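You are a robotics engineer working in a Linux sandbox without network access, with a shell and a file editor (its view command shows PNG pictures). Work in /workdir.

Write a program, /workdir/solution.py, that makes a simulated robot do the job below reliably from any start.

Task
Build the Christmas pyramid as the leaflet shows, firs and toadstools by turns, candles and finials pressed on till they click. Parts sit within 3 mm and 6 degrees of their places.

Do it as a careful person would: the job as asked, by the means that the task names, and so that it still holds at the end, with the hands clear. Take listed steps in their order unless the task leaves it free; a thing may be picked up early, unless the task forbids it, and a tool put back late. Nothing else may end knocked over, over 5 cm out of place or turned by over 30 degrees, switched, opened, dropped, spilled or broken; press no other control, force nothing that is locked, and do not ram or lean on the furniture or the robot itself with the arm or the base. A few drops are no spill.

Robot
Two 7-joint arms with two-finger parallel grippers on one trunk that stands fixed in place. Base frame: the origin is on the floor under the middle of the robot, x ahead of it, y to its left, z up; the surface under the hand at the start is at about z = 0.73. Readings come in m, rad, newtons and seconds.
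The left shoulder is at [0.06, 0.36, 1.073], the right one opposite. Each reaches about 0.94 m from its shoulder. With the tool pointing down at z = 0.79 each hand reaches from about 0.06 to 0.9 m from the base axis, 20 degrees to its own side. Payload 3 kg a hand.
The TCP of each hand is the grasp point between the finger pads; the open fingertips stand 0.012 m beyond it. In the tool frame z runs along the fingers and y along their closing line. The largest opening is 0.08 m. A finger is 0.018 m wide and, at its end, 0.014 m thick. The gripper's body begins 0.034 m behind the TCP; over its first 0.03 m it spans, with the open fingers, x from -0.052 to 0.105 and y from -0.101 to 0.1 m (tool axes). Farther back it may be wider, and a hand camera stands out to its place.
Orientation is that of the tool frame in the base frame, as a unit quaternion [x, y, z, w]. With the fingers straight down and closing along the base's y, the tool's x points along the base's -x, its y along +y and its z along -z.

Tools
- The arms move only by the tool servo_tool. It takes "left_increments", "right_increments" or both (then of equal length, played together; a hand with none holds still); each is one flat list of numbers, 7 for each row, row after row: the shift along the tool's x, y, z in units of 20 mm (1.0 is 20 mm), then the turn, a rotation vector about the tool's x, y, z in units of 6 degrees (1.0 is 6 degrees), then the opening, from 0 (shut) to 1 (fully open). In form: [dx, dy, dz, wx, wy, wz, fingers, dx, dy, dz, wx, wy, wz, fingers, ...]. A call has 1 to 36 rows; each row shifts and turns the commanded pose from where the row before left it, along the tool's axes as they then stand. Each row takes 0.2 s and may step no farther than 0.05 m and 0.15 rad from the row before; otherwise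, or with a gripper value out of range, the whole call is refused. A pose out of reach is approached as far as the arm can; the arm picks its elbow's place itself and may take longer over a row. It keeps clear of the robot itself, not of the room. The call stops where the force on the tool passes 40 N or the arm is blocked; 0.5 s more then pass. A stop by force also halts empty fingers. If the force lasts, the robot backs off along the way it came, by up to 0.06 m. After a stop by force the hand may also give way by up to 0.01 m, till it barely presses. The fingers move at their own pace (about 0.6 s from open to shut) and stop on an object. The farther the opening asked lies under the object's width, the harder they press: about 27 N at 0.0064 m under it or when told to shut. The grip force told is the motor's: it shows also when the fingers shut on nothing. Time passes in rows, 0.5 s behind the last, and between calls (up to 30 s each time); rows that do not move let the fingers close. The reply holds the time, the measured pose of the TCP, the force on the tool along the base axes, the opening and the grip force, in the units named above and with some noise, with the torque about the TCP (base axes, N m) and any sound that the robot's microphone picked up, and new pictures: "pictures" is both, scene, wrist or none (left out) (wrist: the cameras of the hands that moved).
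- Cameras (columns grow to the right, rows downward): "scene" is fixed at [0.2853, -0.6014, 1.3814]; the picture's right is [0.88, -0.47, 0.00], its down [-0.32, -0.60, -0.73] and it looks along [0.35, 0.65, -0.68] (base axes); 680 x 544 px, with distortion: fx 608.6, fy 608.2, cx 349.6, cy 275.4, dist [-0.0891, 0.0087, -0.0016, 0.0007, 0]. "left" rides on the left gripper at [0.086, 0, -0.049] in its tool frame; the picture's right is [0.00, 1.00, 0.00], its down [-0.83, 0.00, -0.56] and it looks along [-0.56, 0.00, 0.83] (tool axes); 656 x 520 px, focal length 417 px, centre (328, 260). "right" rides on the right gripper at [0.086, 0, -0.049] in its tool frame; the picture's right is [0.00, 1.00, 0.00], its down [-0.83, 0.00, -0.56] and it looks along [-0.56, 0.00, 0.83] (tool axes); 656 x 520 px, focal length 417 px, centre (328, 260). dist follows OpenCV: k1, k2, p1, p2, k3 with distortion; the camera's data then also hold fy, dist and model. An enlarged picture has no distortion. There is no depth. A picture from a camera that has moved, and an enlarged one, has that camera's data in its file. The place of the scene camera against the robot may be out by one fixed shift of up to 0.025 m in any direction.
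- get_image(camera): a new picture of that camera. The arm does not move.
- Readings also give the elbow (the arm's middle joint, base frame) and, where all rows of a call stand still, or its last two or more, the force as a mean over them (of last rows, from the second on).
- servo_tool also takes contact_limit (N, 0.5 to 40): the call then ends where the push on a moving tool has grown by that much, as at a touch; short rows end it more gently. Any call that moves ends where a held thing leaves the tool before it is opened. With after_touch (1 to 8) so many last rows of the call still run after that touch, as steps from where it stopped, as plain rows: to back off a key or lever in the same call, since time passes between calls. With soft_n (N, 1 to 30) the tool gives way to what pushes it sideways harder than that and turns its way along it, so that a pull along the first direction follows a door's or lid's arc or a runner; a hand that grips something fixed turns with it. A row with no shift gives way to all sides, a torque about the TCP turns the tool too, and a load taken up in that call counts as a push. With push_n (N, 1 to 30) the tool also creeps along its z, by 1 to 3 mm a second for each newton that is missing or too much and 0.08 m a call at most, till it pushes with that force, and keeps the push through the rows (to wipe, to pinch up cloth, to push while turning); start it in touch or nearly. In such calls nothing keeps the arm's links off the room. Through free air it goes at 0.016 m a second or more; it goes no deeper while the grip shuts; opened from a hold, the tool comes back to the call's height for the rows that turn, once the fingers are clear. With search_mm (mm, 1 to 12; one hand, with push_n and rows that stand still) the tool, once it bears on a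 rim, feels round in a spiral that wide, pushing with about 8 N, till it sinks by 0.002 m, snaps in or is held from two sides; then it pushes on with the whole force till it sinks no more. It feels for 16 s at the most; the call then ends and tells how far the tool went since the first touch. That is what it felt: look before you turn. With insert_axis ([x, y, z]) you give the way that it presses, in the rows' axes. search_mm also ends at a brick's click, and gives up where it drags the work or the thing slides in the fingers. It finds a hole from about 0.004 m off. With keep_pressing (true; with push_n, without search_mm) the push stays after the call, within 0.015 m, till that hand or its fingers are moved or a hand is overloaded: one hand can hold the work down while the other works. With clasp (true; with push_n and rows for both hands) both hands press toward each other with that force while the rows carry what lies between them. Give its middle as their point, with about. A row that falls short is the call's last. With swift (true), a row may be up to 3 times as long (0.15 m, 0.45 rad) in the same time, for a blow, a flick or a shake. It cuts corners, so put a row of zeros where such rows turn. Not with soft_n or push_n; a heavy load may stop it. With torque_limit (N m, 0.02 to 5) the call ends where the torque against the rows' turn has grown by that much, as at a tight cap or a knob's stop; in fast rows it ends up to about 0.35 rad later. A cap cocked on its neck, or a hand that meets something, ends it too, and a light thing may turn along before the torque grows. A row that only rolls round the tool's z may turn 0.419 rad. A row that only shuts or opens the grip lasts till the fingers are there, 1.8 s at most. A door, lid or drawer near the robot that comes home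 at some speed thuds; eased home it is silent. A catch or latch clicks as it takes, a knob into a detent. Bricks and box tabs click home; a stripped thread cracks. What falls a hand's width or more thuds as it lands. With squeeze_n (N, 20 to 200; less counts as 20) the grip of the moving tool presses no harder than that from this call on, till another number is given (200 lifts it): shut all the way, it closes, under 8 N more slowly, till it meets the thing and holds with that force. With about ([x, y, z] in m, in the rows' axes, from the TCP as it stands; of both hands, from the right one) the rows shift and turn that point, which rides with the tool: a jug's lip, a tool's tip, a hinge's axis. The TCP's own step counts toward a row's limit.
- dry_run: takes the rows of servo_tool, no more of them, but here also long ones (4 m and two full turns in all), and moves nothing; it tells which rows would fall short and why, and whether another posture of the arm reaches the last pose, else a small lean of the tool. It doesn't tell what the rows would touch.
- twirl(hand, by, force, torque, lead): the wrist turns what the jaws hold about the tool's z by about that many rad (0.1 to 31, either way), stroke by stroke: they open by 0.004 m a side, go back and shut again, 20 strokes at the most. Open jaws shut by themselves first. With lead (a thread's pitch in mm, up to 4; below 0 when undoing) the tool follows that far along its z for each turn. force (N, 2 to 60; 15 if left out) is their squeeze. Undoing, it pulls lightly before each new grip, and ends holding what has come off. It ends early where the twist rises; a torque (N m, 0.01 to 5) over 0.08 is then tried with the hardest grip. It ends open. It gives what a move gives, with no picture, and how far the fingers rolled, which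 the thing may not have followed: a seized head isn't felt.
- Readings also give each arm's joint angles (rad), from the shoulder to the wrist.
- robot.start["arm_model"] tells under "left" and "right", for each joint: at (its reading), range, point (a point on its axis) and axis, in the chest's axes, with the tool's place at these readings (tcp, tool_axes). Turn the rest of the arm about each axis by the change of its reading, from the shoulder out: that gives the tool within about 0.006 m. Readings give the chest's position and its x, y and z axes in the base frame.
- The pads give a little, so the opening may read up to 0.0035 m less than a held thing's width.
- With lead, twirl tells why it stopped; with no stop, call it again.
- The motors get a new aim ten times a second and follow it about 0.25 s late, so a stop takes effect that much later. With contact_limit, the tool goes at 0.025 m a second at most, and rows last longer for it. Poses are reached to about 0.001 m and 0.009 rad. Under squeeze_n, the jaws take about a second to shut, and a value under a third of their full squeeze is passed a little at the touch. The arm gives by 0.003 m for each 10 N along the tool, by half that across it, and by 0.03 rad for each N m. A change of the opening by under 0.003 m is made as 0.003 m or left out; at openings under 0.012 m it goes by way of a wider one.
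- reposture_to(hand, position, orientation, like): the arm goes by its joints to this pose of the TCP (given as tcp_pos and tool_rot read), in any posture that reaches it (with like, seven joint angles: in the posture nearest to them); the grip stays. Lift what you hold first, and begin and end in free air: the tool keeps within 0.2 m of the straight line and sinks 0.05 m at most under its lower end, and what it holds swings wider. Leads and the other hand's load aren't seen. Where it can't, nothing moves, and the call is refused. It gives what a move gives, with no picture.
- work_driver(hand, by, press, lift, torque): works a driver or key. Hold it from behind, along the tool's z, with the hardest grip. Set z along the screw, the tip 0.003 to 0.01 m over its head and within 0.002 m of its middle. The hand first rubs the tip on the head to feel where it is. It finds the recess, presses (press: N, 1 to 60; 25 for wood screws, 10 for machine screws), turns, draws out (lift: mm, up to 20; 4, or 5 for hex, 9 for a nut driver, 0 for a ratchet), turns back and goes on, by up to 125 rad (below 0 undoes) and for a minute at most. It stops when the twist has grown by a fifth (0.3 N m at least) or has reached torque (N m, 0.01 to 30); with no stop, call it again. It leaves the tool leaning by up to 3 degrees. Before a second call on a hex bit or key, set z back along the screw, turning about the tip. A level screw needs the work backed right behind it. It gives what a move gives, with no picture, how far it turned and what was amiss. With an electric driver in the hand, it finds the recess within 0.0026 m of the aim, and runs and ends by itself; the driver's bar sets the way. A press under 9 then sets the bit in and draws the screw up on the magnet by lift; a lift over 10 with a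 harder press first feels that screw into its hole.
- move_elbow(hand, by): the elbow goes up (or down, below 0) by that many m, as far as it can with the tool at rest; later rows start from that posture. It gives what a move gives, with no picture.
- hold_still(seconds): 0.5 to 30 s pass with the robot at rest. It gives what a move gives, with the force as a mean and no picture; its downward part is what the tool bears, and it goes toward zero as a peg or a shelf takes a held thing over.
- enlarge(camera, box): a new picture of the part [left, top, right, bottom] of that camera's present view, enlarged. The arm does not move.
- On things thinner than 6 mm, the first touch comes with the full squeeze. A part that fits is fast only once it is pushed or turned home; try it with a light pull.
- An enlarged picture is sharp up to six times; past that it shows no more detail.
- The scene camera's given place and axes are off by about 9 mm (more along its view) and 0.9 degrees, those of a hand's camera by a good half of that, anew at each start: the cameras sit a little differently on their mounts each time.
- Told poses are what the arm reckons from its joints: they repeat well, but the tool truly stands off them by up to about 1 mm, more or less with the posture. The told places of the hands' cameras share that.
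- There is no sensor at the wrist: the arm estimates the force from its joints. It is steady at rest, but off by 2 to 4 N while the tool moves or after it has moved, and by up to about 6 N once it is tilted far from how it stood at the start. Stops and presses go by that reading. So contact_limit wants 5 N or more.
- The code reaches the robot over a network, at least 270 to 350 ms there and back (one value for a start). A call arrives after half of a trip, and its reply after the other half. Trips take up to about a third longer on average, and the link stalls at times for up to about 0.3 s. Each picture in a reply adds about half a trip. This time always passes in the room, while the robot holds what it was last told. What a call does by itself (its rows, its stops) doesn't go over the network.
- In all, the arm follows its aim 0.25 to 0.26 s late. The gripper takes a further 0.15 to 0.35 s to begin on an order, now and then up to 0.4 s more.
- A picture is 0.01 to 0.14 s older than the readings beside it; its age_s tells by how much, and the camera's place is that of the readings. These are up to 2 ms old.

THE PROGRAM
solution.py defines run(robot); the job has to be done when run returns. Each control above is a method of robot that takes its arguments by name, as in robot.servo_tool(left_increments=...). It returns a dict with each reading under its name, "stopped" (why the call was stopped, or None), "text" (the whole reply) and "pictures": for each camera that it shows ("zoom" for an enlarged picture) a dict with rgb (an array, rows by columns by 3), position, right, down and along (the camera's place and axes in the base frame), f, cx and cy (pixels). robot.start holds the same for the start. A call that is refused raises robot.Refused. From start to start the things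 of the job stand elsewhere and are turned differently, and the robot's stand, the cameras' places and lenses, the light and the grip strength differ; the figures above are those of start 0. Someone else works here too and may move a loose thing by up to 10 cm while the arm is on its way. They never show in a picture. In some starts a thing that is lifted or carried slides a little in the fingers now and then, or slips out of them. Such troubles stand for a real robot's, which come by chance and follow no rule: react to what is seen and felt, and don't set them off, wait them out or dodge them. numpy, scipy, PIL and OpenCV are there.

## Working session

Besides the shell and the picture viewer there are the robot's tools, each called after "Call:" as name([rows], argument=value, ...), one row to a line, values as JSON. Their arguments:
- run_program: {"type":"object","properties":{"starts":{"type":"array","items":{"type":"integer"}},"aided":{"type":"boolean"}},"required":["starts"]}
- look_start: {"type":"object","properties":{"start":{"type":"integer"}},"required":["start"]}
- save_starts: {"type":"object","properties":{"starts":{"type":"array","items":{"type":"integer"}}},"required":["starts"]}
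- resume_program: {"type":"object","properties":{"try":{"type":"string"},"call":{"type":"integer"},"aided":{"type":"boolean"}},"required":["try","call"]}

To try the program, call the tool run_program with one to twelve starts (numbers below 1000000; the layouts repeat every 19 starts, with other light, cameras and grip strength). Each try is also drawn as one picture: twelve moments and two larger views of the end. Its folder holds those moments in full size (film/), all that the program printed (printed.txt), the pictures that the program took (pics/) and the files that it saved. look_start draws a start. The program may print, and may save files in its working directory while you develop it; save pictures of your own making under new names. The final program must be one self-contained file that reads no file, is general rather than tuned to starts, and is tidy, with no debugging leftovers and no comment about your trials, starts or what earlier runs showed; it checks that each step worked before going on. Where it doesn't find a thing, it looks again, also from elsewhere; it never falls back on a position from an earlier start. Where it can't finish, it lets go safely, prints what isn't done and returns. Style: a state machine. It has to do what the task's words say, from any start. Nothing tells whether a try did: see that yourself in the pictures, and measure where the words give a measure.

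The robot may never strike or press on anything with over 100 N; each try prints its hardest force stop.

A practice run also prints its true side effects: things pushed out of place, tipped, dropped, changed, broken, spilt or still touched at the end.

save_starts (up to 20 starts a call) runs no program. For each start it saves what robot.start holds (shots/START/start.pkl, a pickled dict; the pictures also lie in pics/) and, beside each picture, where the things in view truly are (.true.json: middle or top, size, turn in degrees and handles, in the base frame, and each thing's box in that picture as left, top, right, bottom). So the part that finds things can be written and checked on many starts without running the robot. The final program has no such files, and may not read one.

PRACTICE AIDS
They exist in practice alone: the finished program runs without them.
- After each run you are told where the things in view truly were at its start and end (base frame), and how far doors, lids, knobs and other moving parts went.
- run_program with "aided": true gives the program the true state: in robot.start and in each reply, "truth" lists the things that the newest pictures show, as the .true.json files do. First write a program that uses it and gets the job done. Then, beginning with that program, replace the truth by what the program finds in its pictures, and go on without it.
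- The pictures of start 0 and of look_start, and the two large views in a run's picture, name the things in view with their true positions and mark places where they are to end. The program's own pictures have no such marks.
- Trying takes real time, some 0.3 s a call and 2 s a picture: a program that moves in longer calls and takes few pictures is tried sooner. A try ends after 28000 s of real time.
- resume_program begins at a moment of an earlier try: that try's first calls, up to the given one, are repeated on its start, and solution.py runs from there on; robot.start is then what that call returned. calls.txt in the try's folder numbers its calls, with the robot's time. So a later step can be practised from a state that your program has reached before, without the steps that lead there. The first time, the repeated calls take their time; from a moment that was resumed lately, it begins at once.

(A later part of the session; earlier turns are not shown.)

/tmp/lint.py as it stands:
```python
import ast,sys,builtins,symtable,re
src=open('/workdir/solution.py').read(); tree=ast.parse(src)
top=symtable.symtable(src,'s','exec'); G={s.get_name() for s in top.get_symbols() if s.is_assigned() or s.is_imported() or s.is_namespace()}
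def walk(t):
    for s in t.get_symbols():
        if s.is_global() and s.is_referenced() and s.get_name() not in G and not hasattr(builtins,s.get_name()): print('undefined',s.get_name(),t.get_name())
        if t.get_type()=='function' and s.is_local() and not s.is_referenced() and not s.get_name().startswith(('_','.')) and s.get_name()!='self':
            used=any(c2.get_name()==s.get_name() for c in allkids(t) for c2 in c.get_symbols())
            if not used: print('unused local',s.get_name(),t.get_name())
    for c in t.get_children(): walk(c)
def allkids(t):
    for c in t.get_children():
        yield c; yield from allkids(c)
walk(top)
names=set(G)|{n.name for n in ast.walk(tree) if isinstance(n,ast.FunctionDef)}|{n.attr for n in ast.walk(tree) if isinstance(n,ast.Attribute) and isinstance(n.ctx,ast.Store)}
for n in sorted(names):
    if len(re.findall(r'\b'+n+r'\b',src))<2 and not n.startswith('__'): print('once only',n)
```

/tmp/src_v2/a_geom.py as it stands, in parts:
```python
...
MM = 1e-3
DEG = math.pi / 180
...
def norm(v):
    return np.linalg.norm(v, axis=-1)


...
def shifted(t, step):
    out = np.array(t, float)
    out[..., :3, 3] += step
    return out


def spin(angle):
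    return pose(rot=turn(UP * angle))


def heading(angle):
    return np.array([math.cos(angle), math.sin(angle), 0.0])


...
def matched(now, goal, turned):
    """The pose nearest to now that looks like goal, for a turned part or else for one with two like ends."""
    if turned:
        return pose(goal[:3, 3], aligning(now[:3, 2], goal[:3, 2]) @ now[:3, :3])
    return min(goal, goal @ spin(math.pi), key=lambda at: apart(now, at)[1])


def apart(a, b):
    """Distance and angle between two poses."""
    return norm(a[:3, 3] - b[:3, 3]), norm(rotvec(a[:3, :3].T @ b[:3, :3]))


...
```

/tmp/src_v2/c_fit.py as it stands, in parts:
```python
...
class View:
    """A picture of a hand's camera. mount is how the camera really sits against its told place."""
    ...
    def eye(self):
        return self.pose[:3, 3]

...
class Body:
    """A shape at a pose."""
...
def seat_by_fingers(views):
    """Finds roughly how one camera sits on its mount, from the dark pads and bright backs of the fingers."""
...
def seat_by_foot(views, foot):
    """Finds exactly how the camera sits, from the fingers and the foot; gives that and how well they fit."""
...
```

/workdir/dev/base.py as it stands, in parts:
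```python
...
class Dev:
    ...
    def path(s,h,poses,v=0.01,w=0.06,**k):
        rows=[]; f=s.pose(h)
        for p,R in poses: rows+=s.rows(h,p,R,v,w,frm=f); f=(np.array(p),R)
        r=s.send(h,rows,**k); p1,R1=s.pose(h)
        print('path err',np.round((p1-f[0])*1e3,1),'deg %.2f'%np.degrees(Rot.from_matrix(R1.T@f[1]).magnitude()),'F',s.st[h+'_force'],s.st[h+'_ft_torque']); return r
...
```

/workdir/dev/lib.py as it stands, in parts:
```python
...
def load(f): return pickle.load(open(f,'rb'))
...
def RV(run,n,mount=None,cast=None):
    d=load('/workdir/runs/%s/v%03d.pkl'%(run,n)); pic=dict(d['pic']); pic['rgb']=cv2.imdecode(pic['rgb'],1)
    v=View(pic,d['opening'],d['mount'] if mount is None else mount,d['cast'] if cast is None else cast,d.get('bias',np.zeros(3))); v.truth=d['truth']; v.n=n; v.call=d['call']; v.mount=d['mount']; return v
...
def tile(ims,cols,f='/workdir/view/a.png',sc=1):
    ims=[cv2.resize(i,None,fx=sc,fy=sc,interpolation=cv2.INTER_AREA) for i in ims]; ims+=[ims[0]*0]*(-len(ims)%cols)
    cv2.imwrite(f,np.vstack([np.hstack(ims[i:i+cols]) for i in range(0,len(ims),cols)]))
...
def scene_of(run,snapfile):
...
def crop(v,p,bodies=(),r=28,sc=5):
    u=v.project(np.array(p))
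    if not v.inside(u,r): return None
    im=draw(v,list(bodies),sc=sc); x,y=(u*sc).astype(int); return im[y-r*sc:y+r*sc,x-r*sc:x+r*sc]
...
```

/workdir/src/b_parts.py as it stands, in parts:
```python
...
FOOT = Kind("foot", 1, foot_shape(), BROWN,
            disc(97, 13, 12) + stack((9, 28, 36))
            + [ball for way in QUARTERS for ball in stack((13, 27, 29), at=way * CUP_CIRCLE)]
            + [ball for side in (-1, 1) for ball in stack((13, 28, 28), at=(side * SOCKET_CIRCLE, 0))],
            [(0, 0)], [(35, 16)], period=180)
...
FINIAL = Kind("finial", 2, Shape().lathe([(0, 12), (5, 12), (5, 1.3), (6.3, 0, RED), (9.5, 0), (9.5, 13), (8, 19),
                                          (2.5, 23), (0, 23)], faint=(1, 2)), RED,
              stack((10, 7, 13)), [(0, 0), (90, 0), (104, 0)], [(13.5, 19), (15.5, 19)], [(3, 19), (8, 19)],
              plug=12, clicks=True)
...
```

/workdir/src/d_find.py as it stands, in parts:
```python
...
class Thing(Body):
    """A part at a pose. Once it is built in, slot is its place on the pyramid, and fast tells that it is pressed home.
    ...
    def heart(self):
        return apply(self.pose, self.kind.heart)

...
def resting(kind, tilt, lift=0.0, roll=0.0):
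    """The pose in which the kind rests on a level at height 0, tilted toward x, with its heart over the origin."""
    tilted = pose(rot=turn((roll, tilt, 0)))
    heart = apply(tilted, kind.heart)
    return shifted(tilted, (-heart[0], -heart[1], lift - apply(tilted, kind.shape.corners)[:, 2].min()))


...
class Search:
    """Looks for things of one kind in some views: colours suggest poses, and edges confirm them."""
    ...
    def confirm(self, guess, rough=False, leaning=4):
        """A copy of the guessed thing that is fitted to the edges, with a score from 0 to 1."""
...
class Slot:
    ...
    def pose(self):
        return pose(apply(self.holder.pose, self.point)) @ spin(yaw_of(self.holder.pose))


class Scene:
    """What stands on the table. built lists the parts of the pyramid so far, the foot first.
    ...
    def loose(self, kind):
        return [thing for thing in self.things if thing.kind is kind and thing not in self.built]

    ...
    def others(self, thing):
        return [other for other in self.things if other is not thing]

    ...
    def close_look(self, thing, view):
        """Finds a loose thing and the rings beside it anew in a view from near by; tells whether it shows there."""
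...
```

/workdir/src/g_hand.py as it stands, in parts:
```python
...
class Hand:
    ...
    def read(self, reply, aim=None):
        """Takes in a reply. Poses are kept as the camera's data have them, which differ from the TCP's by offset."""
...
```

View /workdir/view/a.png

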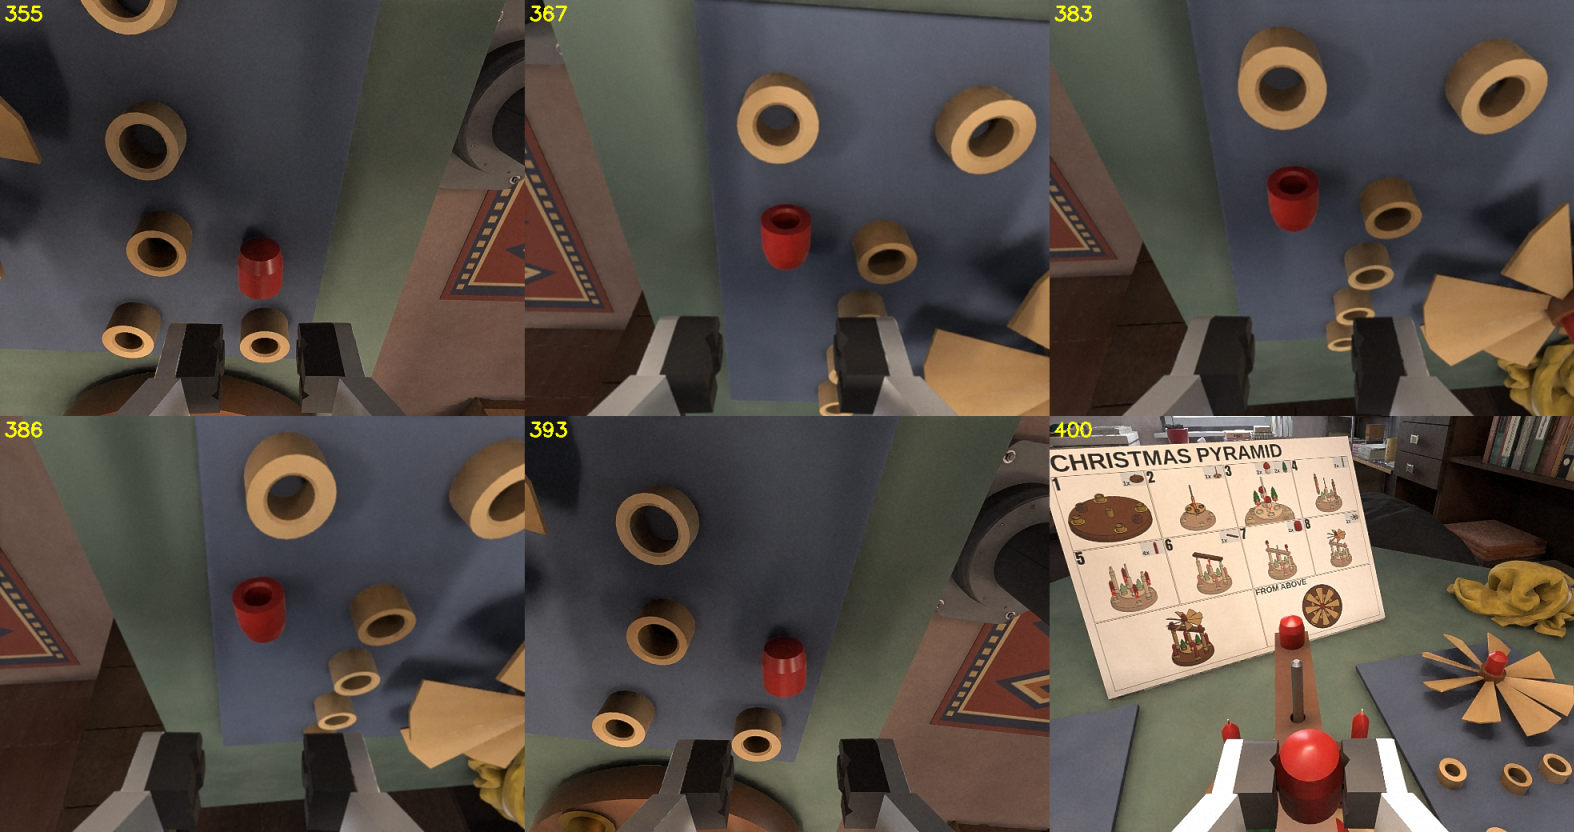

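```bash
cd /workdir; export OMP_NUM_THREADS=1 OPENBLAS_NUM_THREADS=1; cat runs/048_start776998/pics/355_right.json | head -c 600; echo; ls runs/048_start776998/pics/*.png | head -16 | sed 's/.*\///' | tr '\n' ' '; cat > dev/t90.py <<'E'
exec(open('/workdir/dev/lib.py').read())
import json
def PV(run,n,opening,mount=np.eye(4),cast=None):
    f=glob.glob('/workdir/runs/%s/pics/%03d_*.png'%(run,n))[0]; d=json.load(open(f[:-4]+'.json')); d={k:np.array(v) if isinstance(v,list) else v for k,v in d.items()}
    d['rgb']=cv2.imread(f)[:,:,::-1].copy(); return View(d,opening,mount,cast)
def calib(run,ns,foot,yaw):
    vs=[PV(run,n,0.08) for n in ns]; b=Body(FOOT.shape,pose((*foot,.73))@spin(yaw*DEG)); seat_by_fingers(vs); M,q=seat_by_foot(vs,b); print('calib',q); return M,vs[0].cast
if __name__=='__main__':
    run='048_start776998'; ns=sorted(int(f.split('/')[-1][:3]) for f in glob.glob('runs/%s/pics/*_right.png'%run))[1:3]
    M,c=calib(run,ns,(.723,.121),-87)
    ims=[]
    for n,x in ((355,.597),(393,.580)):
        v=PV(run,n,0.031,M,c); s=Search(FINIAL,[v],[])
        for yaw in (-90,90):
            for tilt in (90,104):
                for dy in (-4,0,4):
                    at=shifted(spin(yaw*DEG)@resting(FINIAL,tilt*DEG),(x,-.106+dy*MM,.74)); t=Thing(FINIAL,at); f=s.confirm(t)
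                    print(n,yaw,tilt,dy,'%.2f'%f.score,f.heart*1e3,f.pose[:3,2]*10)
        t=Thing(FINIAL,shifted(spin(-90*DEG)@resting(FINIAL,90*DEG),(x,-.106,.74))); f=s.confirm(t); r=s.confirm(t,rough=True); print('rough %.2f'%r.score,r.heart*1e3,r.pose[:3,2]*10)
        ims+=[crop(v,f.heart,[f],r=45),crop(v,f.heart,[r],r=45)]
    tile(ims,4)
E
python3 dev/t90.py
```

```text
{"position": [0.5987, -0.1986, 0.8545], "right": [-0.9993, -0.0374, 0.0009], "down": [-0.031, 0.8418, 0.5388], "along": [-0.0208, 0.5384, -0.8425], "f": 416.9, "cx": 328.0, "cy": 260.0, "age_s": 0.045}
000_left.png 000_right.png 000_scene.png 004_right.png 008_right.png 011_right.png 013_right.png 016_right.png 021_left.png 025_left.png 028_left.png 030_left.png 033_left.png 037_left.png 045_left.png 049_left.png calib 0.9139167862266858
355 -90 90 -4 0.70 [ 595.3 -102.9  747.4] [ 0.3 -9.7 -2.5]
355 -90 90 0 0.93 [ 595.3 -103.5  748.1] [  0.3 -10.   -0.2]
355 -90 90 4 0.93 [ 595.3 -103.5  748.2] [  0.3 -10.   -0.2]
355 -90 104 -4 0.44 [ 595.2 -103.9  745.9] [ 0.1 -8.8 -4.7]
355 -90 104 0 0.81 [ 595.3 -102.5  747. ] [ 0.4 -9.8 -1.9]
355 -90 104 4 0.94 [ 595.3 -103.5  748.1] [  0.3 -10.   -0.2]
355 90 90 -4 0.45 [ 595.7 -109.4  749. ] [0.  9.9 1.3]
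355 90 90 0 0.60 [ 595.2 -102.   747.6] [-0.1 10.   0.3]
355 90 90 4 0.54 [ 595.2 -101.4  750. ] [-0.8  9.8  1.7]
355 90 104 -4 0.49 [ 597.  -103.7  743.7] [ 0.7  9.6 -2.6]
355 90 104 0 0.57 [ 595.2 -101.8  747.4] [-0.3 10.   0.3]
355 90 104 4 0.58 [ 595.2 -101.7  750.9] [-0.4  9.8 -2. ]
rough 0.93 [ 595.3 -103.5  748.1] [  0.3 -10.   -0.2]
393 -90 90 -4 0.31 [ 579.8 -112.6  753.2] [  0.9 -10.   -0.3]
393 -90 90 0 0.26 [ 580.6 -106.9  751.7] [ -0.4 -10.   -0.5]
393 -90 90 4 0.31 [ 580.7 -102.7  749.8] [-2.5 -9.7 -0.2]
393 -90 104 -4 0.30 [ 580.2 -113.5  755.8] [-0.  -9.6 -2.9]
393 -90 104 0 0.31 [ 580.5 -108.5  753.9] [ 0.8 -9.7 -2.4]
393 -90 104 4 0.25 [ 580.5 -106.   753.2] [ 1.2 -9.9 -1.2]
393 90 90 -4 0.28 [ 577.6 -110.6  749.8] [-1.3  9.9 -0.5]
393 90 90 0 0.28 [ 577.4 -105.8  749.4] [-0.6 10.  -0.7]
393 90 90 4 0.45 [ 582.8 -101.3  749.4] [ 3.4  9.4 -0. ]
393 90 104 -4 0.32 [ 578.4 -111.2  753. ] [-1.   9.7 -2.2]
393 90 104 0 0.41 [ 580.3 -107.   751.4] [ 0.1  9.7 -2.6]
393 90 104 4 0.49 [ 583.3 -103.6  752.3] [ 2.8  9.4 -2.1]
rough 0.44 [579.9 -99.2 742.6] [ 9.8 -1.6  1.1]
```

View /workdir/view/a.png

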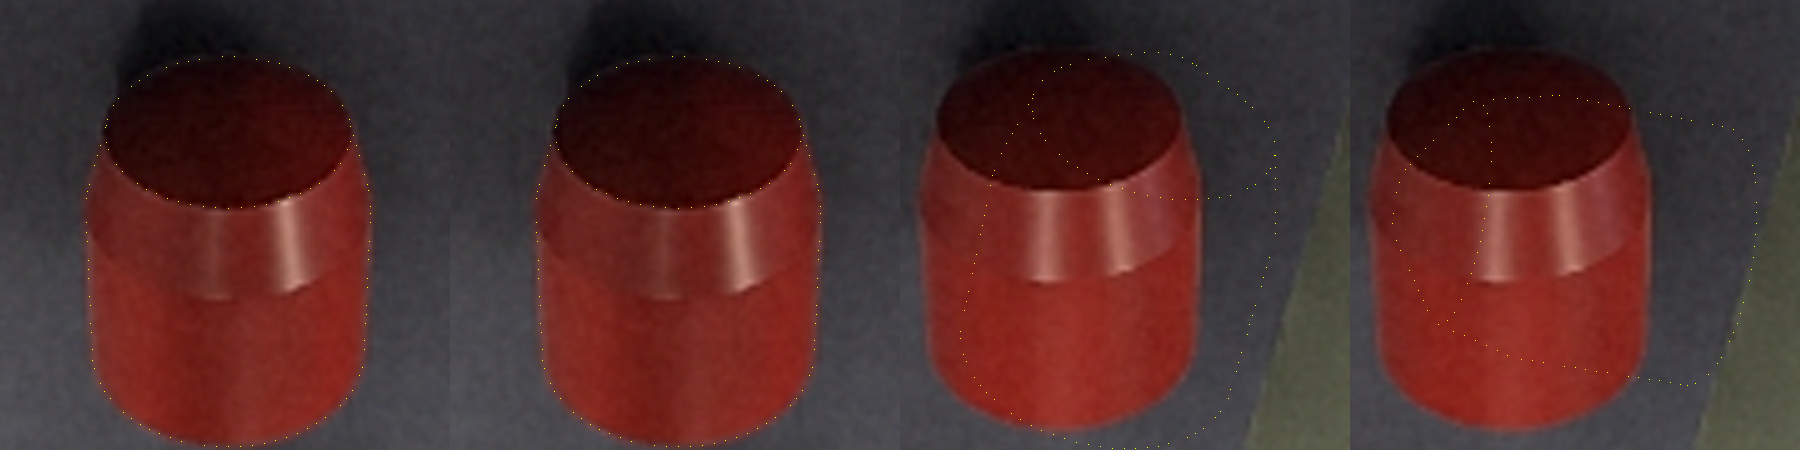

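```bash
cd /workdir; export OMP_NUM_THREADS=1 OPENBLAS_NUM_THREADS=1; cat > dev/t91.py <<'E'
exec(open('/workdir/dev/lib.py').read())
import re,os
# close looks from perturbed starts: how often do they end wrong?
kindname=sys.argv[1]; N=int(sys.argv[2]); most=int(sys.argv[3])
cases=[]
for run in sorted(os.listdir('runs')):
    f='runs/%s/log.txt'%run
    if run[:3]<'030' or not os.path.exists(f) or not os.path.exists('runs/%s/ground.pkl'%run): continue
    L=open(f).read().split('\n'); call=None
    for i,l in enumerate(L):
        m=re.match(r'LOWER t=\d+ call (\d+) view (\d+)',l)
        if m and L[i-1].strip().startswith(kindname+' err'): cases.append((run,int(m[1]),int(m[2])))
rng=np.random.default_rng(0); cases=[cases[i] for i in rng.permutation(len(cases))[:most]]
bad=0; tot=0; scores=[]; t0=time.time()
for run,call,n in cases:
    try: sc,S=scene_of(run,'s%03d_lower'%call)
    except Exception as e: continue
    v=RV(run,n); K={k.name:k for k in Scene.KINDS}[kindname]
    t=min(sc.loose(K),key=lambda t:norm(t.heart[:2]-v.tool[:2,3])); true=t.pose.copy(); sh=t.shape; h=t.heart
    scores.append(Search(K,[v],sc.others(t)).confirm(t).score); out=[]
    for k in range(N):
        d=heading(rng.uniform(0,6.3))*rng.uniform(3,12)*MM
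        t.pose=pose(h+d)@spin(rng.normal()*8*DEG)@pose(-h)@true; t.shape=sh
        ok=sc.close_look(t,v); dist,ang=apart(true,matched(true,t.pose,K.turned)); tot+=1
        if not ok or norm(t.heart-h)>3.5*MM or ang>20*DEG: bad+=1; out.append((ok,round(norm(d)/MM),round(norm(t.heart-h)/MM),round(ang/DEG)))
    if out: print(run,call,n,'%.2f'%scores[-1],out)
print(kindname,'bad',bad,'of',tot,'scores',np.percentile(scores,(0,10,25,50))*100,'time %.2f'%((time.time()-t0)/tot))
E
python3 dev/t91.py finial 4 50
```

```text
034_start324 293 96 0.92 [(True, 7, 3, 99)]
039_start354 247 85 0.88 [(True, 4, 3, 106)]
037_start343 263 89 0.92 [(True, 5, 4, 89)]
039_start351 265 84 0.94 [(True, 9, 18, 157)]
039_start355 315 100 0.94 [(True, 8, 3, 101)]
040_start356 240 81 0.84 [(True, 4, 4, 99)]
037_start343 241 83 0.93 [(True, 8, 4, 97)]
034_start325 271 83 0.88 [(True, 8, 8, 4)]
037_start359 404 143 0.91 [(True, 7, 3, 100)]
039_start355 332 104 0.84 [(True, 4, 6, 90)]
037_start344 291 100 0.92 [(True, 6, 4, 80)]
030_start319 37 26 0.89 [(True, 4, 5, 2), (True, 4, 4, 1)]
040_start358 267 88 0.87 [(True, 7, 5, 89), (True, 6, 4, 86)]
finial bad 15 of 200 scores [79.9 88.4 90.9 92.4] time 0.96
```

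```bash
cd /workdir && cmp solution.py dev/final_v5.py && echo same && wc solution.py && python3 /tmp/lint.py solution.py; awk 'length>120' solution.py | wc -l; ls; ls runs 2>/dev/null | tail -5
```

```text
same
  2562  16693 135690 solution.py
unused local rim lathe
unused local z genexpr
unused local at stack
unused local z disc
unused local reach __init__
unused local share __init__
unused local gradients descend
unused local bodies quality
unused local side seat_by_fingers
unused local screens __init__
unused local point lambda
unused local kind loose
unused local kinds placed
unused local thing others
unused local lost forget
unused local points slots
unused local lean fit_pyramid
unused local motion seen_twist
unused local on_board brinking
unused local leaning take_stock
unused local elbow links
unused local inward links
unused local width cages
unused local picks relay
unused local seconds relay
unused local after shoving
unused local strokes shoving
unused local balls elbow_room
unused local point viewpoint
unused local bearing viewpoint
unused local tilt viewpoint
unused local distance viewpoint
unused local bar route
unused local fingers glide
0
dev
mk.py
pics
runs
shots
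solution.py
src
start0
view
048_start434
048_start5007
048_start71244
048_start776998
048_start90200
```

```bash
cd /workdir && sed -n 1,420p solution.py
```

```text
"""Builds the Christmas pyramid with two arms, guided by the hands' cameras.

The parts are found by fitting their shapes to the pictures. Each is then picked up, measured in the fingers, brought
over its place, pushed home and checked, in the order of the leaflet. Job is the state machine that does this.
"""

import collections
import copy
import functools
import itertools
import math
import re

import cv2
import numpy as np
from scipy.sparse.csgraph import dijkstra
from scipy.spatial.transform import Rotation

MM = 1e-3
DEG = math.pi / 180
UP = np.array([0.0, 0.0, 1.0])
HANDS = ("left", "right")
TABLE_TOP, BOARD_TOP = 0.73, 0.74
PLAIN, RED, GREEN, WOOD, BROWN, WHITE, BOARD, TABLE = range(8)


# ------------------------------------------------------------------ poses

def unit(v):
    v = np.asarray(v, float)
    return v / (np.linalg.norm(v, axis=-1, keepdims=True) + 1e-12)


def norm(v):
    return np.linalg.norm(v, axis=-1)


def turn(rotvec):
    return Rotation.from_rotvec(rotvec).as_matrix()


def rotvec(matrix):
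    return Rotation.from_matrix(matrix).as_rotvec()


def pose(p=(0, 0, 0), rot=None):
    """A 4 x 4 pose from a position and a rotation matrix."""
    t = np.eye(4)
    t[:3, 3] = p
    if rot is not None:
        t[:3, :3] = rot
    return t


def inverse(t):
    return np.linalg.inv(t)


def apply(t, points):
    return np.asarray(points, float) @ t[:3, :3].T + t[:3, 3]


def shifted(t, step):
    out = np.array(t, float)
    out[..., :3, 3] += step
    return out


def spin(angle):
    return pose(rot=turn(UP * angle))


def heading(angle):
    return np.array([math.cos(angle), math.sin(angle), 0.0])


def yaw_of(t):
    return math.atan2(t[1, 0], t[0, 0])


def levelled(t, height=TABLE_TOP):
    """The pose set upright at that height."""
    return pose((t[0, 3], t[1, 3], height)) @ spin(yaw_of(t))


def angle_between(a, b):
    return math.atan2(norm(np.cross(a, b)), np.dot(a, b))


def aligning(a, b):
    """The least rotation that brings the direction a to b."""
    axis = np.cross(a, b)
    if norm(axis) < 1e-9:
        axis = np.cross(a, (1.0, 0.0, 0.0) if abs(a[0]) < 0.9 else (0.0, 1.0, 0.0))
    return turn(unit(axis) * angle_between(a, b))


def blend(a, b, share):
    """The pose at that share of the straight way from a to b."""
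    rot = a[:3, :3] @ turn(rotvec(a[:3, :3].T @ b[:3, :3]) * share)
    return pose(a[:3, 3] + (b[:3, 3] - a[:3, 3]) * share, rot)


def matched(now, goal, turned):
    """The pose nearest to now that looks like goal, for a turned part or else for one with two like ends."""
    if turned:
        return pose(goal[:3, 3], aligning(now[:3, 2], goal[:3, 2]) @ now[:3, :3])
    return min(goal, goal @ spin(math.pi), key=lambda at: apart(now, at)[1])


def apart(a, b):
    """Distance and angle between two poses."""
    return norm(a[:3, 3] - b[:3, 3]), norm(rotvec(a[:3, :3].T @ b[:3, :3]))


# ------------------------------------------------------------------ shapes

class Shape:
    """A rigid thing made of turned solids and prisms; it is described in mm and kept in m."""

    def __init__(self):
        self.cones = np.zeros((0, 6))      # x, y, r0, z0, r1, z1
        self.outlined = np.zeros(0, bool)  # cones whose outline is looked for
        self.blocks = []                   # the normals and offsets of each one's faces
        self.pieces = []                   # the corners of convex pieces that cover it all
        self.creases = np.zeros((0, 13))   # point, tangent, the two faces' normals, sharp
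        self.skin = np.zeros((0, 7))       # point, normal, colour

    def lathe(self, profile, at=(0, 0), faint=()):
        """Adds a turned solid: rows of radius, height and the colour from there on, bottom first."""
        rz = np.array([row[:2] for row in profile], float) * MM
        centre = np.array([at[0], at[1], 0]) * MM
        step = np.diff(rz, axis=0)
        normals = unit(np.column_stack([step[:, 1], -step[:, 0]]))
        colours = list(itertools.accumulate((row[2:] for row in profile), lambda a, b: b or a))
        rows = [[*centre[:2], *a, *b] for a, b in zip(rz, rz[1:])]
        self.cones = np.vstack([self.cones, rows])
        rim = np.array([heading(k * math.pi / 10) for k in range(20)])
        self.pieces += [np.vstack([centre + rim * r + UP * z for r, z in (a, b)])
                        for a, b in zip(rz, rz[1:]) if b[1] > a[1]]
        self.outlined = np.r_[self.outlined, normals[:, 0] > 0.2]
        for i in range(1, len(rz) - 1):
            if i in faint or rz[i, 0] < 1.5 * MM:
                continue
            out = self.ring(rz[i, 0], 0.8 * MM)
            sharp = normals[i - 1] @ normals[i] < 0.8 or colours[i - 1] != colours[i]
            self.add_creases(centre + out * rz[i, 0] + UP * rz[i, 1], np.cross(UP, out),
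                             out * normals[i - 1, 0] + UP * normals[i - 1, 1],
                             out * normals[i, 0] + UP * normals[i, 1], sharp)
        pitch = max(2.2 * MM, rz[:, 0].max() / 9)
        for a, d, n, colour in zip(rz, step, normals, colours):
            count = int(round(norm(d) / pitch)) if colour and colour[0] != PLAIN else 0
            for k in range(count):
                r, z = a + d * (k + 0.5) / count
                out = self.ring(r, pitch)
                self.add_skin(centre + out * r + UP * z, out * n[0] + UP * n[1], colour[0])
        return self

    def prism(self, outline, z0, z1, colour=PLAIN, frame=np.eye(4), edged=True):
        """Adds a convex outline, listed anticlockwise, drawn out from z0 to z1 in the given frame."""
        rot, origin = frame[:3, :3], frame[:3, 3] / MM
        low, high = (np.array([(x, y, z) for x, y in outline]) @ rot.T + origin for z in (z0, z1))
        up = rot[:, 2]
        sides = unit(np.cross(np.roll(low, -1, 0) - low, up))
        normals = np.vstack([sides, up, -up])
        self.blocks.append((normals, np.sum(normals * np.vstack([low, high[:1], low[:1]]), 1) * MM))
        self.pieces.append(np.vstack([low, high]) * MM)
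        for i in range(len(low) if edged else 0):
            self.line(low[i - 1], low[i], sides[i - 1], -up)
            self.line(high[i - 1], high[i], sides[i - 1], up)
            self.line(low[i], high[i], sides[i - 1], sides[i])
        if colour != PLAIN:
            first, last = np.min(outline, 0), np.max(outline, 0)
            grid = first + (last - first) * (np.mgrid[:18, :6].reshape(2, -1).T + 0.5) / (18, 6)
            for z, side in ((z0, -1), (z1, 1)):
                points = (np.column_stack([grid, np.full(len(grid), z)]) @ rot.T + origin) * MM
                inside = np.all(points @ sides.T < self.blocks[-1][1][:-2] - 1.5 * MM, 1)
                self.add_skin(points[inside], up * side, colour)
        return self

    def line(self, a, b, face, other, sharp=True):
        """Adds a straight edge between two faces."""
        a, b = np.array(a) * MM, np.array(b) * MM
        count = max(2, int(norm(b - a) / (0.8 * MM)))
        self.add_creases(a + np.outer((np.arange(count) + 0.5) / count, b - a), unit(b - a), face, other, sharp)
        return self

    def bare(self):
        """The same edges on a shape that hides nothing."""
        shape = Shape()
        shape.creases, shape.pieces = self.creases, self.pieces
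        return shape

    @property
    def see_through(self):
        return not self.blocks and not len(self.cones)

    def add_creases(self, points, tangents, faces, others, sharp):
        parts = [np.broadcast_to(v, points.shape) for v in (points, tangents, faces, others)]
        self.creases = np.vstack([self.creases, np.column_stack(parts + [np.full(len(points), sharp)])])

    def add_skin(self, points, normals, colour):
        rows = [points, np.broadcast_to(normals, points.shape), np.full(len(points), colour)]
        self.skin = np.vstack([self.skin, np.column_stack(rows)])

    @staticmethod
    def ring(radius, pitch):
        count = max(6, int(round(2 * math.pi * radius / pitch)))
        angles = (np.arange(count) + 0.5) * 2 * math.pi / count
        return np.column_stack([np.cos(angles), np.sin(angles), np.zeros(count)])

    def corners(self):
        return np.vstack(self.pieces)

    def ball(self):
        """Middle and radius of a ball round the whole shape."""
        low, high = self.corners.min(0), self.corners.max(0)
        return (low + high) / 2, norm(high - low) / 2

    def edges(self, eye):
        """Points of the edges that face the eye, their tangents, the way out, and which are outline."""
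        c = self.creases
        ray = unit(eye - c[:, :3])
        a, b = np.sum(ray * c[:, 6:9], 1), np.sum(ray * c[:, 9:12], 1)
        rim = (a > 0) != (b > 0)
        keep = rim | ((np.minimum(a, b) > 0.06) & (c[:, 12] > 0))
        points, tangents, outs, rims = [c[keep, :3]], [c[keep, 3:6]], [c[keep, 6:9] + c[keep, 9:12]], [rim[keep]]
        for x, y, r0, z0, r1, z1 in self.cones[self.outlined]:
            slope = (r1 - r0) / (z1 - z0)
            cosine = (r0 + slope * (eye[2] - z0)) / max(math.hypot(eye[0] - x, eye[1] - y), 1e-9)
            if abs(cosine) > 0.98:
                continue
            count = max(1, int(math.hypot(r1 - r0, z1 - z0) / (0.8 * MM)))
            for side in (-1, 1):
                out = heading(math.atan2(eye[1] - y, eye[0] - x) + side * math.acos(cosine))
                along = out * (r1 - r0) + UP * (z1 - z0)
                points.append(np.array([x, y, z0]) + out * r0 + np.outer((np.arange(count) + 0.5) / count, along))
                tangents.append(np.tile(unit(along), (count, 1)))
                outs.append(np.tile(out - UP * slope, (count, 1)))
                rims.append(np.ones(count, bool))
        return np.vstack(points), np.vstack(tangents), unit(np.vstack(outs)), np.concatenate(rims)

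    def hides(self, points, eye):
        """Which of the points this shape hides from the eye; both are given in its own frame."""
        hidden = np.zeros(len(points), bool)
        d = eye - points
        with np.errstate(divide="ignore", invalid="ignore"):
            if len(self.cones):
                x, y, r0, z0, r1, z1 = self.cones.T
                px, py, pz = points[:, :1] - x, points[:, 1:2] - y, points[:, 2:]
                dx, dy, dz = d[:, :1], d[:, 1:2], d[:, 2:]
                flat = np.abs(z1 - z0) < 1e-9
                t = (z0 - pz) / dz
                r = np.hypot(px + t * dx, py + t * dy)
                hit = flat & (t > 0) & (t < 1) & ((r - r0) * (r - r1) < 0)
                slope = (r1 - r0) / np.where(flat, 1, z1 - z0)
                here = r0 + slope * (pz - z0)
                qa = dx * dx + dy * dy - (slope * dz) ** 2
                qb = px * dx + py * dy - here * slope * dz
                root = np.sqrt(qb * qb - qa * (px * px + py * py - here * here))
                for t in ((-qb - root) / qa, (-qb + root) / qa):
                    z = pz + t * dz
                    hit |= ~flat & (t > 0) & (t < 1) & ((z - z0) * (z - z1) < 0)
                hidden |= hit.any(1)
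            for normals, offsets in self.blocks:
                rate = d @ normals.T
                t = (offsets - points @ normals.T) / np.where(np.abs(rate) < 1e-12, 1e-12, rate)
                near, far = np.where(rate < -1e-12, t, 0).max(1), np.where(rate < -1e-12, 1, t).min(1)
                hidden |= np.maximum(near, 0) < np.minimum(far, 1)
        return hidden


# ------------------------------------------------------------------ the parts, in mm

FOOT_TOP, SOCKET_CIRCLE, SOCKET_FLOOR, CUP_CIRCLE, CUP_FLOOR = 24, 72, 25, 76, 26
DISC_TOP, SEAT_CIRCLE, VANE_SEAT, ROD_TOP = 28, 35, 161.5, 178
SHOULDER, PILLAR_TOP, BEAM_HEIGHT = 123, 147, 12
QUARTERS = [heading(math.pi / 4 + k * math.pi / 2) for k in range(4)]


def foot_shape():
    shape = Shape().lathe([(0, 0), (95, 0, BROWN), (96, 15), (92.7, 24), (0, 24)], faint=(2,))
    shape.lathe([(8, 24), (8, 44), (5.2, 44), (3.2, 41.5), (3.2, 24), (0, 24)])
    for side in (-1, 1):
        shape.lathe([(12, 24), (12, 38), (6.4, 38), (5.3, 36.8), (5.3, 24), (0, 24)],
                    (side * SOCKET_CIRCLE, 0), faint=(3,))
    for way in QUARTERS:
        shape.lathe([(14, 24), (16, 26), (10.5, 26), (10.5, 39), (8.7, 39), (7.3, 37), (7.3, 26), (0, 26)],
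                    way * CUP_CIRCLE, faint=(2, 5))
    return shape


def turntable_shape():
    shape = Shape().lathe([(0, 0), (1.7, 0), (3, 1.5), (3, 22), (53, 22), (54, 23, WOOD), (54, 28), (8, 28),
                           (8, 100), (5, 106, PLAIN), (3, 106), (3, 176.5), (0.7, 178), (0, 178)])
    for way in QUARTERS:
        shape.lathe([(13.5, 28), (13.5, 34), (11.6, 34), (10.4, 32.8), (10.4, 28)], way * SEAT_CIRCLE, faint=(3,))
    return shape


def beam_shape():
    shape = Shape().prism([(-86, -13), (86, -13), (86, 13), (-86, 13)], 0, 12, BROWN)
    for x, r in ((-SOCKET_CIRCLE, 5.25), (0, 4.35), (SOCKET_CIRCLE, 5.25)):
        shape.lathe([(r + 1, 12), (r, 12), (r, 0)], (x, 0))
    return shape


def vane_shape():
    shape = Shape().lathe([(0, 0), (14, 0), (14, 24), (10, 24, RED), (10, 44), (5, 49), (0, 49)])
    for k in range(8):
        frame = spin(k * math.pi / 4) @ pose(UP * 15 * MM, turn((28 * DEG, 0, 0)))
        shape.prism([(12, -3.8), (80, -19), (84.2, 0), (80, 19), (12, 3.8)], -0.8, 0.8, WOOD, frame)
    return shape


def leaflet_shape():
    """The leaning sheet. It is known by its lower end and by the table in front of that."""
    frame = pose(rot=turn((0, 30.5 * DEG, 0)) @ np.array([[0, 0, -1], [-1, 0, 0], [0, 1, 0]]))
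    shape = Shape().prism([(-210, 0), (210, 0), (210, 297), (-210, 297)], -1, 0, PLAIN, frame)
    sheet = np.mgrid[-200:201:20, 10:60:16, :1].reshape(3, -1).T * MM
    shape.add_skin(apply(frame, sheet), frame[:3, 2], WHITE)
    shape.add_skin(np.mgrid[-30:-9:20, -200:201:20, :1].reshape(3, -1).T * MM, UP, TABLE)
    return shape


def ring_profile(bore, base=0):
    top = base + 14
    return [(0, base), (11.8, base, WOOD), (11.8, top), (bore + 0.8, top), (bore, top - 0.8), (bore, base)]


def stack(*rows, at=(0, 0)):
    """Balls along an upright line; each row gives a radius and the first and last height of its middles."""
    return [(at[0], at[1], z, r) for r, z0, z1 in rows for z in np.linspace(z0, z1, 1 + math.ceil((z1 - z0) / r))]


def disc(radius, z, r):
    """Balls that fill a level disc."""
    rings = np.arange(radius - r, 0, -2 * r)
    return [(*(way[:2] * ring), z, r) for ring in rings for way in Shape.ring(ring, 1.5 * r)]


class Kind:
    """A kind of part: its looks, the balls that stand for it in clearance checks, how it can lie and be held.

    rests are the tilts (degrees) at which it can rest, each with its lift (mm) off the ground.
    grips are heights on its axis with its width there, the best first; makeshifts are more of them, which only
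    serve to move it to a better spot. plug is how deep it goes in.
    period is the range of its headings that differ, and mark the colour by which it is first spotted.
    bore is that of the ring on a board in which it may stand; potted is its shape together with that ring.
    """

    def __init__(self, name, count, shape, mark, balls, rests, grips=(), makeshifts=(), plug=0, period=None,
                 clicks=False, bore=0):
        self.name, self.count, self.shape, self.mark, self.clicks = name, count, shape, mark, clicks
        self.potted = copy.deepcopy(shape).lathe(ring_profile(bore, -rests[0][1]), faint=(4,)) if bore else None
        self.skin = np.random.default_rng(0).permutation(shape.skin)
        self.heart = self.skin[self.skin[:, 6] == mark, :3].mean(0)
        self.balls = np.array(balls, float) * MM
        self.rests = [(tilt * DEG, lift * MM) for tilt, lift in rests]
        self.grips, self.makeshifts = np.multiply(grips, MM), np.multiply(makeshifts, MM)
        self.plug = plug * MM
        self.period, self.turned = period and period * DEG, period != 180
        self.middle, self.size = shape.ball


FOOT = Kind("foot", 1, foot_shape(), BROWN,
            disc(97, 13, 12) + stack((9, 28, 36))
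            + [ball for way in QUARTERS for ball in stack((13, 27, 29), at=way * CUP_CIRCLE)]
            + [ball for side in (-1, 1) for ball in stack((13, 28, 28), at=(side * SOCKET_CIRCLE, 0))],
            [(0, 0)], [(35, 16)], period=180)
TURNTABLE = Kind("turntable", 1, turntable_shape(), WOOD,
                 disc(55, 27.5, 6.5) + stack((3.5, 3, 20), (8.5, 34, 99), (3.5, 108, 175)),
                 [(0, 0), (23, 0), (108.8, 0)], [(154, 6), (88, 16), (64, 16)], plug=20, period=90)
FIR = Kind("fir", 2, Shape().lathe([(0, 0, WOOD), (9, 0), (10, 1), (10, 15, GREEN), (12.4, 15), (6.9, 28), (10.5, 28),
                                    (5, 40), (8, 40), (0.8, 56), (0, 56)]), GREEN,
           stack((10.5, 8, 8), (12.5, 16, 16), (10.5, 29, 29), (8, 41, 41), (4, 52, 52)),
           [(0, 0), (98.5, 0)], [(21, 24.8)], [(4, 20), (37, 21)], plug=6)
TOADSTOOL = Kind("toadstool", 2, Shape().lathe([(0, 0, WHITE), (9, 0), (10, 1), (10, 9), (7, 24, RED), (13.4, 24),
                                                (13.4, 30), (10.5, 38), (3.7, 43), (0, 43)], faint=(3,)), RED,
                 stack((10.5, 8, 8), (13.7, 27, 30)), [(0, 0), (82, 0)], [(27, 26.8)], [(1, 20), (6, 20)], plug=6)
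PILLAR = Kind("pillar", 2, Shape().lathe([(0, 0, WOOD), (3.5, 0), (5, 1.5), (5, 13), (9.5, 13), (9.5, 27), (7.5, 30),
                                          (9.8, 35), (7.5, 40), (9, 53), (9.3, 68), (9, 83), (7.5, 96), (9.8, 101),
                                          (7.5, 106), (9.5, 109), (9.5, 123), (5, 123), (5, 145), (3, 147), (0, 147)]),
              WOOD, stack((5.5, 5, 5), (10.5, 18, 117), (5.5, 128, 143)),
              [(0, 1), (90, 0)], [(117, 19), (68, 18.6)], [(20, 19), (42, 19.6), (94, 19.6)], plug=13, bore=5.8)
CANDLE = Kind("candle", 4, Shape().lathe([(0, 0, RED), (5.8, 0), (7, 1.5), (7, 62), (1.5, 70), (0, 70)]), RED,
              stack((7.5, 6, 62), (3, 71, 71)), [(0, 0), (90, 0)], [(53, 14), (38, 14)], [(16, 14)],
              plug=13, clicks=True, bore=7.8)
BEAM = Kind("beam", 1, beam_shape(), BROWN,
            [(x, y, z, 4) for x in np.linspace(-82.5, 82.5, 30) for y in (-9.5, 0, 9.5) for z in (3.7, 8.3)],
            [(0, 8), (0, 0)], [(6, 26)], plug=54, period=180)
FINIAL = Kind("finial", 2, Shape().lathe([(0, 12), (5, 12), (5, 1.3), (6.3, 0, RED), (9.5, 0), (9.5, 13), (8, 19),
                                          (2.5, 23), (0, 23)], faint=(1, 2)), RED,
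              stack((10, 7, 13)), [(0, 0), (90, 0), (104, 0)], [(13.5, 19), (15.5, 19)], [(3, 19), (8, 19)],
              plug=12, clicks=True)
VANE = Kind("vane wheel", 1, vane_shape(), RED,
            stack((15, 10, 12), (10.5, 30, 40)) + disc(54, 15, 6) + disc(86, 15, 9)[:70],
            [(0, 10), (0, 0)], [(36, 20)], plug=17, period=45)
RING = Kind("ring", 6, Shape().lathe(ring_profile(7.8)[:3] + [(0, 14)]), WOOD,
            [(*way[:2] * 9, 11, 3) for way in Shape.ring(9, 3.5)], [(0, 0)])
LEAFLET = Kind("leaflet", 1, leaflet_shape(), WHITE,
               [(0.508 * s + 13, y, 0.862 * s - 8, 20) for s in np.linspace(8, 292, 15)
                for y in np.linspace(-204, 204, 20)],
               [(0, 5.5)], period=80)

# For each kind, the part that holds it and the points of that part at which it sits.
PLACES = {TURNTABLE: (FOOT, [UP * FOOT_TOP]),
          FIR: (TURNTABLE, [way * SEAT_CIRCLE + UP * DISC_TOP for way in QUARTERS]),
          TOADSTOOL: (TURNTABLE, [way * SEAT_CIRCLE + UP * DISC_TOP for way in QUARTERS]),
          PILLAR: (FOOT, [(side * SOCKET_CIRCLE, 0, SOCKET_FLOOR) for side in (-1, 1)]),
          CANDLE: (FOOT, [way * CUP_CIRCLE + UP * CUP_FLOOR for way in QUARTERS]),
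          BEAM: (FOOT, [UP * (SOCKET_FLOOR + SHOULDER)]),
          FINIAL: (PILLAR, [UP * (SHOULDER + BEAM_HEIGHT)]),
          VANE: (TURNTABLE, [UP * VANE_SEAT])}


# ------------------------------------------------------------------ seeing
```

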